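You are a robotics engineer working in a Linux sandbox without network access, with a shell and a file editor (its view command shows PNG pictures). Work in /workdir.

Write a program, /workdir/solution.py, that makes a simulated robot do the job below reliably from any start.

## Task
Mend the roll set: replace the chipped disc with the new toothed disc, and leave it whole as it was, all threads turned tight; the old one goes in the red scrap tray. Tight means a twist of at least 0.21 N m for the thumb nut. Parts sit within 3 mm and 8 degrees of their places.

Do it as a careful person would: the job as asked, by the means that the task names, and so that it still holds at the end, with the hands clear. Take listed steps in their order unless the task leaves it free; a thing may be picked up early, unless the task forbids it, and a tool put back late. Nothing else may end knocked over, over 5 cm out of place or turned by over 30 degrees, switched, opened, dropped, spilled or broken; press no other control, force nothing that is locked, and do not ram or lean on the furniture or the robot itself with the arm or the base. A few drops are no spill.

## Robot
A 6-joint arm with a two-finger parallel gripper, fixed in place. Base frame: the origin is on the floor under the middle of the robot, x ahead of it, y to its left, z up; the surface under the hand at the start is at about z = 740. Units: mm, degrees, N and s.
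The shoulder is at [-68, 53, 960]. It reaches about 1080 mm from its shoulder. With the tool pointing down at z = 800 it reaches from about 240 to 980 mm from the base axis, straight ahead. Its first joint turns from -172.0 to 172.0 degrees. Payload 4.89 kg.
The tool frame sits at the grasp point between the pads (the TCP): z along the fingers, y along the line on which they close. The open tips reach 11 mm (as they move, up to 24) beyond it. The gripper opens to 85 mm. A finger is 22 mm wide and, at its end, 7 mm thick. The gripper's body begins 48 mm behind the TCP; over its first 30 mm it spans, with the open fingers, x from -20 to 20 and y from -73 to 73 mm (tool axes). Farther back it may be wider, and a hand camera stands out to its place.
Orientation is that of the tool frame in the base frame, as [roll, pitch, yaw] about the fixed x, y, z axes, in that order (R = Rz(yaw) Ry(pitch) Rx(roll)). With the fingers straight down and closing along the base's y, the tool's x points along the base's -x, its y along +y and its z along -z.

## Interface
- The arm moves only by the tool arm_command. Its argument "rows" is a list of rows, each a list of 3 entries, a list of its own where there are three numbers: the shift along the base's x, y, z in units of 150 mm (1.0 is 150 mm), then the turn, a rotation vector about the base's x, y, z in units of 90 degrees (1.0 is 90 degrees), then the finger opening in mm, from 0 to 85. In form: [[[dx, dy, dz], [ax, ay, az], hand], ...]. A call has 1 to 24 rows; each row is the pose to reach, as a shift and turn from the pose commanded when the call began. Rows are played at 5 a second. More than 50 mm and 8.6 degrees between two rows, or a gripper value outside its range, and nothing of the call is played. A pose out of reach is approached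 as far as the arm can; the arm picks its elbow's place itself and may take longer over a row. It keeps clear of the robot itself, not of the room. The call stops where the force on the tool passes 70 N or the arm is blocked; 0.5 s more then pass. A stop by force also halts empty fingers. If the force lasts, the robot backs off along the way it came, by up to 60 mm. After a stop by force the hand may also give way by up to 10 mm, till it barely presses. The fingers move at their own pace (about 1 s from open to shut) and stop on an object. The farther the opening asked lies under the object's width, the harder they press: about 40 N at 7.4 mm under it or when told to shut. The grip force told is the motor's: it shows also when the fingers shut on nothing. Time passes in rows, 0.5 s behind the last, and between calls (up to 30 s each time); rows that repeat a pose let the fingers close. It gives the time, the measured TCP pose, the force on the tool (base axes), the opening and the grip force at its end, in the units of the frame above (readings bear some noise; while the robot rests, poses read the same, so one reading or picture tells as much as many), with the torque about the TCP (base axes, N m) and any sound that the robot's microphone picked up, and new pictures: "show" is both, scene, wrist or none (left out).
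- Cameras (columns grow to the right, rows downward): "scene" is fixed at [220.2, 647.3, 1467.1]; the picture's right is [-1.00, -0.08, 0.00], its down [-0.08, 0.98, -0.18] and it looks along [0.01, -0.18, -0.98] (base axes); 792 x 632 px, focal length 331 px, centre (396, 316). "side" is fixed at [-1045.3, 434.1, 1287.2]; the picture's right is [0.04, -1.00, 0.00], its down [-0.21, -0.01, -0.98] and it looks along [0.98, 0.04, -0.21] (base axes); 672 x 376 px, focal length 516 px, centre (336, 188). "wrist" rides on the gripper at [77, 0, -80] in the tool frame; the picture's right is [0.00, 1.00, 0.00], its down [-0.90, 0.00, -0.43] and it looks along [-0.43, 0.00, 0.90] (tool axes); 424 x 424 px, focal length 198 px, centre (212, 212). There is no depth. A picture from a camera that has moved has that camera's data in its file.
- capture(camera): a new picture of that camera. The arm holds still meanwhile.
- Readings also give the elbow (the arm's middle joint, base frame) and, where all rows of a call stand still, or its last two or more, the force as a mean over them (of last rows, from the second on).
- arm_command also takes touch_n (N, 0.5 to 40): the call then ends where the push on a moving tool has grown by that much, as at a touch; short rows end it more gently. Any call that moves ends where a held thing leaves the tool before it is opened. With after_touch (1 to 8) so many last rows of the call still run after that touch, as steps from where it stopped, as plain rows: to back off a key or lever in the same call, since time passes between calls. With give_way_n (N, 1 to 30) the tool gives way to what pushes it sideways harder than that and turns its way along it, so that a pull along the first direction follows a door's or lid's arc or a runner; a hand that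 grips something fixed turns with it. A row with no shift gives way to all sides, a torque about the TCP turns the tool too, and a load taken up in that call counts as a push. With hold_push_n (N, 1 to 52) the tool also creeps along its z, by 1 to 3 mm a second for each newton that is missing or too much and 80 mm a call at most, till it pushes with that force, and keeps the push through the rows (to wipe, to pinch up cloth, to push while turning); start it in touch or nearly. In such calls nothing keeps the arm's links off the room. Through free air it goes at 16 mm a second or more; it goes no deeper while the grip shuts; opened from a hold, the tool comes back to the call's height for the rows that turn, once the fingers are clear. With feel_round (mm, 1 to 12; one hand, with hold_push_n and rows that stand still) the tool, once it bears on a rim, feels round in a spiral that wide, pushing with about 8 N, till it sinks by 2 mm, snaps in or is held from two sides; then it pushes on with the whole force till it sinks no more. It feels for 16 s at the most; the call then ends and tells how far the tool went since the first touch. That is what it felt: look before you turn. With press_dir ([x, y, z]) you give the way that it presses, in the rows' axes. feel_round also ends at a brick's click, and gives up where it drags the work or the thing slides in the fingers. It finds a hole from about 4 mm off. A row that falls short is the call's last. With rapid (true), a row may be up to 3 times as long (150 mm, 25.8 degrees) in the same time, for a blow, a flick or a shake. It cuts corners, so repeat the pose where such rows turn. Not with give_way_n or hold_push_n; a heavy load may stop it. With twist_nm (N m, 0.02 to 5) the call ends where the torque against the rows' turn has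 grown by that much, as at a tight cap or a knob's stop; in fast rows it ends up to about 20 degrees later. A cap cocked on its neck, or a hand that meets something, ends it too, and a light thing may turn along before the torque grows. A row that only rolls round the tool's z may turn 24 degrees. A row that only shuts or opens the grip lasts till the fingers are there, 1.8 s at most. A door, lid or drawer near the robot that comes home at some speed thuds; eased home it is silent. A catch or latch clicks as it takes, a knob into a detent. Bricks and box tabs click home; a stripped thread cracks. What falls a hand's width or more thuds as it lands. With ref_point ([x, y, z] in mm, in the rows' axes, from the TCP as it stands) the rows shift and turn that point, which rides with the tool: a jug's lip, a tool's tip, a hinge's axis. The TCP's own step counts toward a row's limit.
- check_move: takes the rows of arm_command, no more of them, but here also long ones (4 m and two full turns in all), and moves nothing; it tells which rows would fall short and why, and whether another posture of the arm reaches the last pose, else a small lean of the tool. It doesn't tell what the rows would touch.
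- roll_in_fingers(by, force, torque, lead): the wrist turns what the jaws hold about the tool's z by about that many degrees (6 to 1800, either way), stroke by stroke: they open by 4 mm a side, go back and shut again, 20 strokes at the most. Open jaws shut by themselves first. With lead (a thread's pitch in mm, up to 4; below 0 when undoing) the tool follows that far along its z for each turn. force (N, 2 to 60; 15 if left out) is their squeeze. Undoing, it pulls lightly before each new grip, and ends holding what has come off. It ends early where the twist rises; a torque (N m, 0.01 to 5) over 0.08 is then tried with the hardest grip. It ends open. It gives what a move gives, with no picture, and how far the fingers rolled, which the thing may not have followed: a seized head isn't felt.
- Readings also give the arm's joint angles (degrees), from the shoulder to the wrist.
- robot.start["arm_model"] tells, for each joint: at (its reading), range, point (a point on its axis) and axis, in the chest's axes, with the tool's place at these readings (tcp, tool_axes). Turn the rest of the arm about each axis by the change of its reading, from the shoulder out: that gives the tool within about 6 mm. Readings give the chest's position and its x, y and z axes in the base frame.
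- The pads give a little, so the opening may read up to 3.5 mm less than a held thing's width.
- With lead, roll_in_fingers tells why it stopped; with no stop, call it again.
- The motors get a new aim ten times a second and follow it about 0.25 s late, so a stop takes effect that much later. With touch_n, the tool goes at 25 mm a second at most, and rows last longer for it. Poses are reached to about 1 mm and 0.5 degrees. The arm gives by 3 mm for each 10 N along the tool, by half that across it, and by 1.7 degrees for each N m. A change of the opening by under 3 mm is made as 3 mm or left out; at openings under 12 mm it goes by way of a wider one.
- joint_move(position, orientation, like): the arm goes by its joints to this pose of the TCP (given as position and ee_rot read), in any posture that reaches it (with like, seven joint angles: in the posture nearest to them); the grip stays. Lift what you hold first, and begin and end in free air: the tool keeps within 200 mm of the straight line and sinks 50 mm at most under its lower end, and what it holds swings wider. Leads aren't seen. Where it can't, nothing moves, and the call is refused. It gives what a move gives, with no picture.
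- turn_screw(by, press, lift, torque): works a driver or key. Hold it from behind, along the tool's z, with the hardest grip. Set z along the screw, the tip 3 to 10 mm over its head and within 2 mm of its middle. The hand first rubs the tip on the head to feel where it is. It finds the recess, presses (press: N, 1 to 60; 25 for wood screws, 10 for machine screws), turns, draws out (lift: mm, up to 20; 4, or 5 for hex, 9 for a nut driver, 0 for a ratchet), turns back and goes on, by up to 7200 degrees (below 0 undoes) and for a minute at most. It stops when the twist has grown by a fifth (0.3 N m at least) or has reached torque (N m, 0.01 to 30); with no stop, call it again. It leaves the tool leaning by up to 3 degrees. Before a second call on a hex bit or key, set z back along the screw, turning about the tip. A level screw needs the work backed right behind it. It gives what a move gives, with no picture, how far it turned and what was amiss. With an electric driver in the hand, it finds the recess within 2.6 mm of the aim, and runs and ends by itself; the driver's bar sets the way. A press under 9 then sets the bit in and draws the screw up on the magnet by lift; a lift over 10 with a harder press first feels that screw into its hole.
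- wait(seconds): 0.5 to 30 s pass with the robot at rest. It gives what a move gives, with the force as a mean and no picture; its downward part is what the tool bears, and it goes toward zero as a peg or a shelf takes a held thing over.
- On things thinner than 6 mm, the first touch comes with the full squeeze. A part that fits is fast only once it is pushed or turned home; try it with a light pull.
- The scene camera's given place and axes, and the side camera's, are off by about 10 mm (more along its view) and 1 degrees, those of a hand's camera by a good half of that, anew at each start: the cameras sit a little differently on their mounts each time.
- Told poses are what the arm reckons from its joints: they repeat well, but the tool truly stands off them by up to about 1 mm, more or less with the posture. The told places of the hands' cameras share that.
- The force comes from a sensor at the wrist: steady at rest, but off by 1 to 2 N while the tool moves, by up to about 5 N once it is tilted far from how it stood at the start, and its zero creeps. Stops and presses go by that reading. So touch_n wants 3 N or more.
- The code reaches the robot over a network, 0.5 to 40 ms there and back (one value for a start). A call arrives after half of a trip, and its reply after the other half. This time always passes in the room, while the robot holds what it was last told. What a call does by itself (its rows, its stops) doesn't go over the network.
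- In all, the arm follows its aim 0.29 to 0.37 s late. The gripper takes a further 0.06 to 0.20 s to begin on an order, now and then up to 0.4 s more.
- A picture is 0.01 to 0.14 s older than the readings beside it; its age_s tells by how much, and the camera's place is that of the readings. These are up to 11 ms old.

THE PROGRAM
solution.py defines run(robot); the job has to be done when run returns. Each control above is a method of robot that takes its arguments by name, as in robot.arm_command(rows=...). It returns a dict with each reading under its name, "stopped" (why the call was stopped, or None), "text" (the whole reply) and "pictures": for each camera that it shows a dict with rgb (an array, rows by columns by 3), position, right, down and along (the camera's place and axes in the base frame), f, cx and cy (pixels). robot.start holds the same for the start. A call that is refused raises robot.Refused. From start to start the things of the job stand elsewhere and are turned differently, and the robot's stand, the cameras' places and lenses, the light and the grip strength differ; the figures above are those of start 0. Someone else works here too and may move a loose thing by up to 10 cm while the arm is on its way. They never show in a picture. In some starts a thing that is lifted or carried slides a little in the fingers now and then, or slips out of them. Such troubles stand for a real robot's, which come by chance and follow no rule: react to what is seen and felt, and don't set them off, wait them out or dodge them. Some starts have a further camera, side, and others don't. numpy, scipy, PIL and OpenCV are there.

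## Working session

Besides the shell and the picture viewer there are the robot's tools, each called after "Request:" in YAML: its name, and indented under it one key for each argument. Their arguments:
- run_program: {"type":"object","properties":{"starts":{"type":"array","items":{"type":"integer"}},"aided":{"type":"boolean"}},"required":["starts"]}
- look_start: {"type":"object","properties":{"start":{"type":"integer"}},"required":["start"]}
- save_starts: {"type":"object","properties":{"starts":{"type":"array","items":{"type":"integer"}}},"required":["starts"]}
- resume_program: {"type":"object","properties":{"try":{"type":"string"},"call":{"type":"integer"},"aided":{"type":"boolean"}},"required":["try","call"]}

Start 0 reads:
t: 0.0
position: [128.6, 516.2, 1023.2]
ee_rot: [-180.0, 0.0, -180.0]
wrist_force: [0.0, 0.1, 0.0]
ft_torque: [-0.01, 0.01, 0.0]
width: 85.2
grasp_force: 0.0
joint angles: [67.5, 4.0, 0.0, 103.6, 107.6, 90.0, 67.5]
elbow: [65.1, 30.1, 1384.0]
chest position: [-0.1, -0.2, 960.0]
chest axes: [[1.0, 0.0, 0.0], [0.0, 1.0, 0.0], [0.0, 0.0, 1.0]]
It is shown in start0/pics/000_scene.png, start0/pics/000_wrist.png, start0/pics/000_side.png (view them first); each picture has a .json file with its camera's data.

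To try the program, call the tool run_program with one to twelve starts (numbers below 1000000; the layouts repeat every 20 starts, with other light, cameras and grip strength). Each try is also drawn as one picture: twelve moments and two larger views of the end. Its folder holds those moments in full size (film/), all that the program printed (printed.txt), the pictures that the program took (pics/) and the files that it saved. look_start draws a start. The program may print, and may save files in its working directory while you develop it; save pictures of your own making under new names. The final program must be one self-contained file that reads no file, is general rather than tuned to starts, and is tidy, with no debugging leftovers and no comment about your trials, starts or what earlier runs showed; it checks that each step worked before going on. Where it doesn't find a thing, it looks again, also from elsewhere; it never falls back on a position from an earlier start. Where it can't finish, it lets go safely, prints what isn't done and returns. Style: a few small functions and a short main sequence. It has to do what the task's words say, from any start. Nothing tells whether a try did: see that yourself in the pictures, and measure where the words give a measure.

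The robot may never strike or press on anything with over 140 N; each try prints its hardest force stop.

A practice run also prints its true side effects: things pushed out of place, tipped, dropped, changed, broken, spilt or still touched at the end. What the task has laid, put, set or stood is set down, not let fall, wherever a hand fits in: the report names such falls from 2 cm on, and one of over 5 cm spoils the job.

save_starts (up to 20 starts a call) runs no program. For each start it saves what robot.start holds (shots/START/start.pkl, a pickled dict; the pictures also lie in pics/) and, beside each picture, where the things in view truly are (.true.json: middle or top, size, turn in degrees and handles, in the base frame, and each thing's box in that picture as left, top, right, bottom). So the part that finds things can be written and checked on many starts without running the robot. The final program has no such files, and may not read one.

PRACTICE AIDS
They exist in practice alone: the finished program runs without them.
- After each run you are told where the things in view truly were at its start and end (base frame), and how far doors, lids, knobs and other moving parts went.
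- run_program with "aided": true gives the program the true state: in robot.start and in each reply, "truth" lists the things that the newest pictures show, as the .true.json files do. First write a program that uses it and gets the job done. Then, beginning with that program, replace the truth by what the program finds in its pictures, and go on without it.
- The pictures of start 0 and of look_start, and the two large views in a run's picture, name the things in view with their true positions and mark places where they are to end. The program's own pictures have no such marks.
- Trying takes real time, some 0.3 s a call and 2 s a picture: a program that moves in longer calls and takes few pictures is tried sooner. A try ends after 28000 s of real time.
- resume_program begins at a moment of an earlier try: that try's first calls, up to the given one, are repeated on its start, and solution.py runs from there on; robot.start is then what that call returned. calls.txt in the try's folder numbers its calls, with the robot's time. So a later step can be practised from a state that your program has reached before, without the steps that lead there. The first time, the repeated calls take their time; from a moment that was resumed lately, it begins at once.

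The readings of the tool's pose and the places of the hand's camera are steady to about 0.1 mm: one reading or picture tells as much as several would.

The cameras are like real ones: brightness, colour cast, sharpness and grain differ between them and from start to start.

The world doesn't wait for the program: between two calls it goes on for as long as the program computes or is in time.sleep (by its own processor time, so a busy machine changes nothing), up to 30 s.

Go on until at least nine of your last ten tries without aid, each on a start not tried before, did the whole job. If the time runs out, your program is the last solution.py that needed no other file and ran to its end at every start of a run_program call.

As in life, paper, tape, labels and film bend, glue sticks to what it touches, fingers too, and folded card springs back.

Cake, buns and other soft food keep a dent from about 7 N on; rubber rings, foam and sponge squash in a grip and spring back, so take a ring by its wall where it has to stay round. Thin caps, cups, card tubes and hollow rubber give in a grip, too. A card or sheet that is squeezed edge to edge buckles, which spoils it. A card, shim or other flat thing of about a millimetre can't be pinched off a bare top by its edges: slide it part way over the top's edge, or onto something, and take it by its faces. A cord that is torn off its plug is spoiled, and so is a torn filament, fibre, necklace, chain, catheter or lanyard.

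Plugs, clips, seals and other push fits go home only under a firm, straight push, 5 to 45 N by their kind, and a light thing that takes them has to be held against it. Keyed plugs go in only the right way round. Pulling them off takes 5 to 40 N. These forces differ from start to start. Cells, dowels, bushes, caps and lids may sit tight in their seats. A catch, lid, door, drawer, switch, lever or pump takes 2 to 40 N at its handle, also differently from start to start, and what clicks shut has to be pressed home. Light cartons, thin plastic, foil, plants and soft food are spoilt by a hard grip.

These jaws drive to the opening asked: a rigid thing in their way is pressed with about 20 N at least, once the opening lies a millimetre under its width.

```bash
cd /workdir; ls -laR . | head -50; cat start0/pics/*.json; nproc; free -g
```

```text
.:
total 16
drwxr-xr-x  4 agent agent 4096 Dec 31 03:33 .
drwxr-xr-x 22 root  root  4096 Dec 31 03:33 ..
drwxr-xr-x  2 agent agent 4096 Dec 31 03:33 pics
drwxr-xr-x  3 agent agent 4096 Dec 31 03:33 start0

./pics:
total 8
drwxr-xr-x 2 agent agent 4096 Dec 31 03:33 .
drwxr-xr-x 4 agent agent 4096 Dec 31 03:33 ..

./start0:
total 12
drwxr-xr-x 3 agent agent 4096 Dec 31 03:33 .
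drwxr-xr-x 4 agent agent 4096 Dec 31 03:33 ..
drwxr-xr-x 2 agent agent 4096 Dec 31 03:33 pics

./start0/pics:
total 1296
drwxr-xr-x 2 agent agent   4096 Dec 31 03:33 .
drwxr-xr-x 3 agent agent   4096 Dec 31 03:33 ..
-rw-r--r-- 1 agent agent    196 Jan  1  1970 000_scene.json
-rw-r--r-- 1 agent agent 689260 Jan  1  1970 000_scene.png
-rw-r--r-- 1 agent agent    197 Jan  1  1970 000_side.json
-rw-r--r-- 1 agent agent 386635 Jan  1  1970 000_side.png
-rw-r--r-- 1 agent agent    191 Jan  1  1970 000_wrist.json
-rw-r--r-- 1 agent agent 223852 Jan  1  1970 000_wrist.png
{"position": [220.2, 647.3, 1467.1], "right": [-0.997, -0.0776, 0.0], "down": [-0.0764, 0.9809, -0.1787], "along": [0.0139, -0.1782, -0.9839], "f": 331.0, "cx": 396.0, "cy": 316.0, "age_s": 0.125}{"position": [-1045.3, 434.1, 1287.2], "right": [0.0388, -0.9992, 0.0], "down": [-0.2144, -0.0083, -0.9767], "along": [0.976, 0.0379, -0.2145], "f": 516.5, "cx": 336.0, "cy": 188.0, "age_s": 0.132}{"position": [51.7, 516.8, 1103.2], "right": [-0.0, 1.0, -0.0008], "down": [0.9033, 0.0004, 0.4291], "along": [0.4291, -0.0008, -0.9033], "f": 198.3, "cx": 212.0, "cy": 212.0, "age_s": 0.111}2
               total        used        free      shared  buff/cache   available
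Mem:               3           0           3           0           0           3
Swap:              0           0           0
```

View /workdir/start0/pics/000_scene.png

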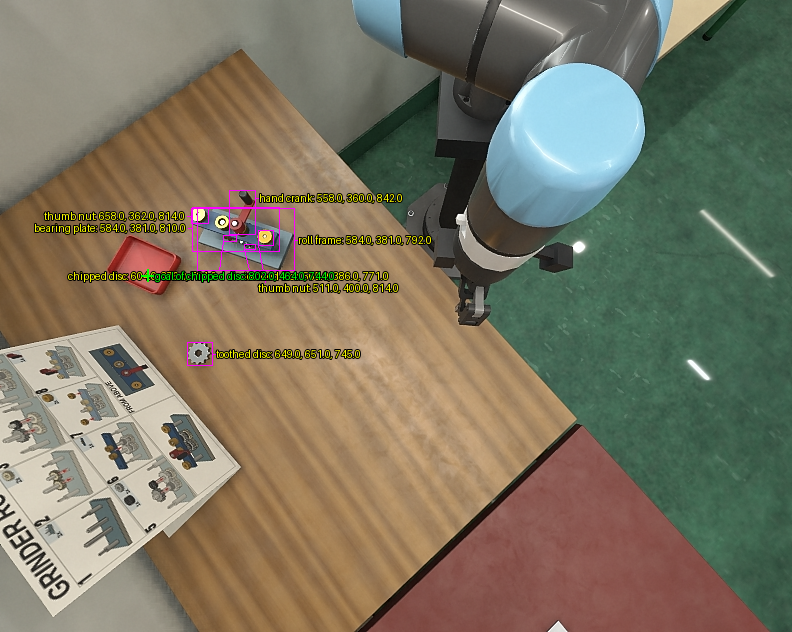

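View /workdir/start0/pics/000_wrist.png

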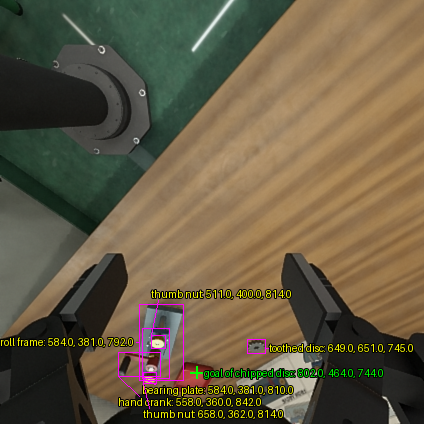

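View /workdir/start0/pics/000_side.png

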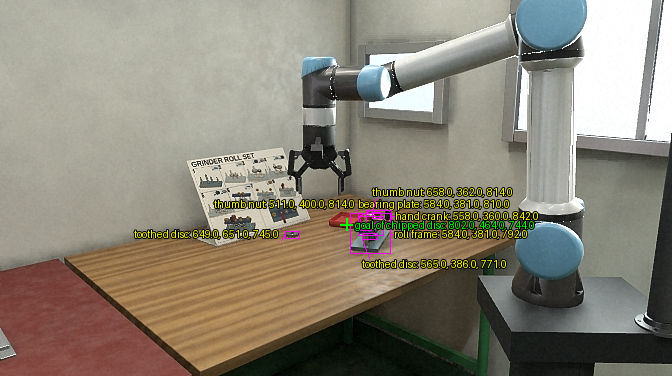

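Request:
save_starts:
  starts: [0,1,2,3,4,5,6,7,8,9,10,11,12,13,14,15,16,17,18,19]

```text
shots/0: start.pkl, pics/000_scene.true.json, pics/000_wrist.true.json, pics/000_side.true.json
shots/1: start.pkl, pics/000_scene.true.json, pics/000_wrist.true.json, pics/000_side.true.json
shots/2: start.pkl, pics/000_scene.true.json, pics/000_wrist.true.json, pics/000_side.true.json
shots/3: start.pkl, pics/000_scene.true.json, pics/000_wrist.true.json, pics/000_side.true.json
shots/4: start.pkl, pics/000_scene.true.json, pics/000_wrist.true.json, pics/000_side.true.json
shots/5: start.pkl, pics/000_scene.true.json, pics/000_wrist.true.json, pics/000_side.true.json
shots/6: start.pkl, pics/000_scene.true.json, pics/000_wrist.true.json, pics/000_side.true.json
shots/7: start.pkl, pics/000_scene.true.json, pics/000_wrist.true.json, pics/000_side.true.json
shots/8: start.pkl, pics/000_scene.true.json, pics/000_wrist.true.json, pics/000_side.true.json
shots/9: start.pkl, pics/000_scene.true.json, pics/000_wrist.true.json, pics/000_side.true.json
shots/10: start.pkl, pics/000_scene.true.json, pics/000_wrist.true.json, pics/000_side.true.json
shots/11: start.pkl, pics/000_scene.true.json, pics/000_wrist.true.json, pics/000_side.true.json
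shots/12: start.pkl, pics/000_scene.true.json, pics/000_wrist.true.json, pics/000_side.true.json
shots/13: start.pkl, pics/000_scene.true.json, pics/000_wrist.true.json, pics/000_side.true.json
shots/14: start.pkl, pics/000_scene.true.json, pics/000_wrist.true.json, pics/000_side.true.json
shots/15: start.pkl, pics/000_scene.true.json, pics/000_wrist.true.json, pics/000_side.true.json
shots/16: start.pkl, pics/000_scene.true.json, pics/000_wrist.true.json, pics/000_side.true.json
shots/17: start.pkl, pics/000_scene.true.json, pics/000_wrist.true.json, pics/000_side.true.json
shots/18: start.pkl, pics/000_scene.true.json, pics/000_wrist.true.json, pics/000_side.true.json
shots/19: start.pkl, pics/000_scene.true.json, pics/000_wrist.true.json, pics/000_side.true.json
```

```bash
cd /workdir; ls -R shots/0; cat shots/0/pics/000_scene.true.json; echo; python3 -c "
import pickle
d=pickle.load(open('shots/0/start.pkl','rb'))
for k,v in d.items():
    if k=='pictures':
        for c,p in v.items(): print(c,{kk:(vv if kk!='rgb' else vv.shape) for kk,vv in p.items()})
    else: print(k,v)
"; python3 --version; pip list 2>/dev/null
```

```text
shots/0:
pics
start.pkl

shots/0/pics:
000_scene.json
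000_scene.png
000_scene.true.json
000_side.json
000_side.png
000_side.true.json
000_wrist.json
000_wrist.png
000_wrist.true.json
{"time_s": 0.0, "things": [{"name": "roll frame", "centre": [584.0, 381.0, 792.0], "size": [200.0, 90.0, 104.0], "yaw": -14.0, "tilt": 0, "foot_top_z": [740.0, 844.0], "box": [197, 208, 294, 270]}, {"name": "toothed disc", "centre": [565.0, 386.0, 771.0], "size": [47.0, 48.0, 10.0], "yaw": -14.0, "tilt": 0, "foot_top_z": [766.0, 776.0], "box": [244, 244, 255, 249]}, {"name": "toothed disc", "centre": [649.0, 651.0, 745.0], "size": [47.0, 48.0, 10.0], "yaw": -56.0, "tilt": 0, "foot_top_z": [740.0, 750.0], "box": [187, 342, 212, 365]}, {"name": "bearing plate", "centre": [584.0, 381.0, 810.0], "size": [184.0, 40.0, 26.0], "yaw": -14.0, "tilt": 0, "foot_top_z": [797.0, 823.0], "box": [192, 207, 279, 251]}, {"name": "hand crank", "centre": [558.0, 360.0, 842.0], "size": [27.0, 80.0, 40.0], "yaw": -14.0, "tilt": 3, "foot_top_z": [820.0, 865.0], "box": [229, 190, 255, 234]}, {"name": "thumb nut", "centre": [511.0, 400.0, 814.0], "size": [30.0, 30.0, 14.0], "yaw": -14.0, "tilt": 0, "foot_top_z": [807.0, 821.0], "box": [258, 230, 273, 245]}, {"name": "thumb nut", "centre": [658.0, 362.0, 814.0], "size": [30.0, 30.0, 14.0], "yaw": -14.0, "tilt": 0, "foot_top_z": [807.0, 821.0], "box": [191, 208, 208, 223]}, {"name": "chipped disc", "centre": [604.0, 376.0, 781.0], "size": [47.0, 48.0, 10.0], "yaw": -4.0, "tilt": 0, "foot_top_z": [776.0, 786.0], "box": [223, 235, 236, 241]}, {"name": "red scrap tray", "top": [802.0, 464.0, 744.0], "size": [124.0, 94.0], "yaw": -19.0}]}
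stopped None
text t: 0.0
position: [128.6, 516.2, 1023.2]
ee_rot: [-180.0, 0.0, -180.0]
wrist_force: [0.0, 0.1, 0.0]
ft_torque: [-0.01, 0.01, 0.0]
width: 85.2
grasp_force: 0.0
joint angles: [67.5, 4.0, 0.0, 103.6, 107.6, 90.0, 67.5]
elbow: [65.1, 30.1, 1384.0]
chest position: [-0.1, -0.2, 960.0]
chest axes: [[1.0, 0.0, 0.0], [0.0, 1.0, 0.0], [0.0, 0.0, 1.0]]
t 0.0
position [128.6, 516.2, 1023.2]
ee_rot [-180.0, 0.0, -180.0]
wrist_force [0.0, 0.1, 0.0]
ft_torque [-0.01, 0.01, 0.0]
width 85.2
grasp_force 0.0
joint angles [67.5, 4.0, 0.0, 103.6, 107.6, 90.0, 67.5]
elbow [65.1, 30.1, 1384.0]
chest position [-0.1, -0.2, 960.0]
chest axes [[1.0, 0.0, 0.0], [0.0, 1.0, 0.0], [0.0, 0.0, 1.0]]
scene {'position': array([ 220.2,  647.3, 1467.1]), 'right': array([-0.997 , -0.0776,  0.    ]), 'down': array([-0.0764,  0.9809, -0.1787]), 'along': array([ 0.0139, -0.1782, -0.9839]), 'f': 331.0, 'cx': 396.0, 'cy': 316.0, 'age_s': 0.125, 'rgb': (632, 792, 3)}
wrist {'position': array([  51.7,  516.8, 1103.2]), 'right': array([-0.e+00,  1.e+00, -8.e-04]), 'down': array([9.033e-01, 4.000e-04, 4.291e-01]), 'along': array([ 4.291e-01, -8.000e-04, -9.033e-01]), 'f': 198.3, 'cx': 212.0, 'cy': 212.0, 'age_s': 0.111, 'rgb': (424, 424, 3)}
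side {'position': array([-1045.3,   434.1,  1287.2]), 'right': array([ 0.0388, -0.9992,  0.    ]), 'down': array([-0.2144, -0.0083, -0.9767]), 'along': array([ 0.976 ,  0.0379, -0.2145]), 'f': 516.5, 'cx': 336.0, 'cy': 188.0, 'age_s': 0.132, 'rgb': (376, 672, 3)}
arm_model {'at': [67.53, 3.98, 0.0, 103.64, 107.59, 90.0, 67.53], 'range': [[-170.0, 170.0], [-95.0, 112.0], [0.0, 0.0], [2.0, 164.0], [-66.0, 273.0], [-170.0, 170.0], [-175.0, 175.0]], 'point': [[60.0, 0.0, 0.0], [-67.5, 52.7, 0.0], [-67.5, 52.7, 0.0], [64.8, 29.9, 424.0], [207.6, 375.2, 305.3], [90.2, 423.7, 305.3], [128.4, 516.1, 205.2]], 'axis': [[0.0, 0.0, 1.0], [-0.9241, 0.3821, 0.0], [0.0, 0.0, 0.0], [-0.9241, 0.3821, 0.0], [0.9241, -0.3821, 0.0], [-0.3821, -0.9241, 0.0006], [-0.0002, -0.0005, -1.0]], 'slides': [False, False, False, False, False, False, False], 'tcp': [128.4, 516.0, 63.2], 'tool_axes': [[-1.0, -0.0002, 0.0002], [-0.0002, 1.0, -0.0005], [-0.0002, -0.0005, -1.0]]}
Python 3.13.15
```

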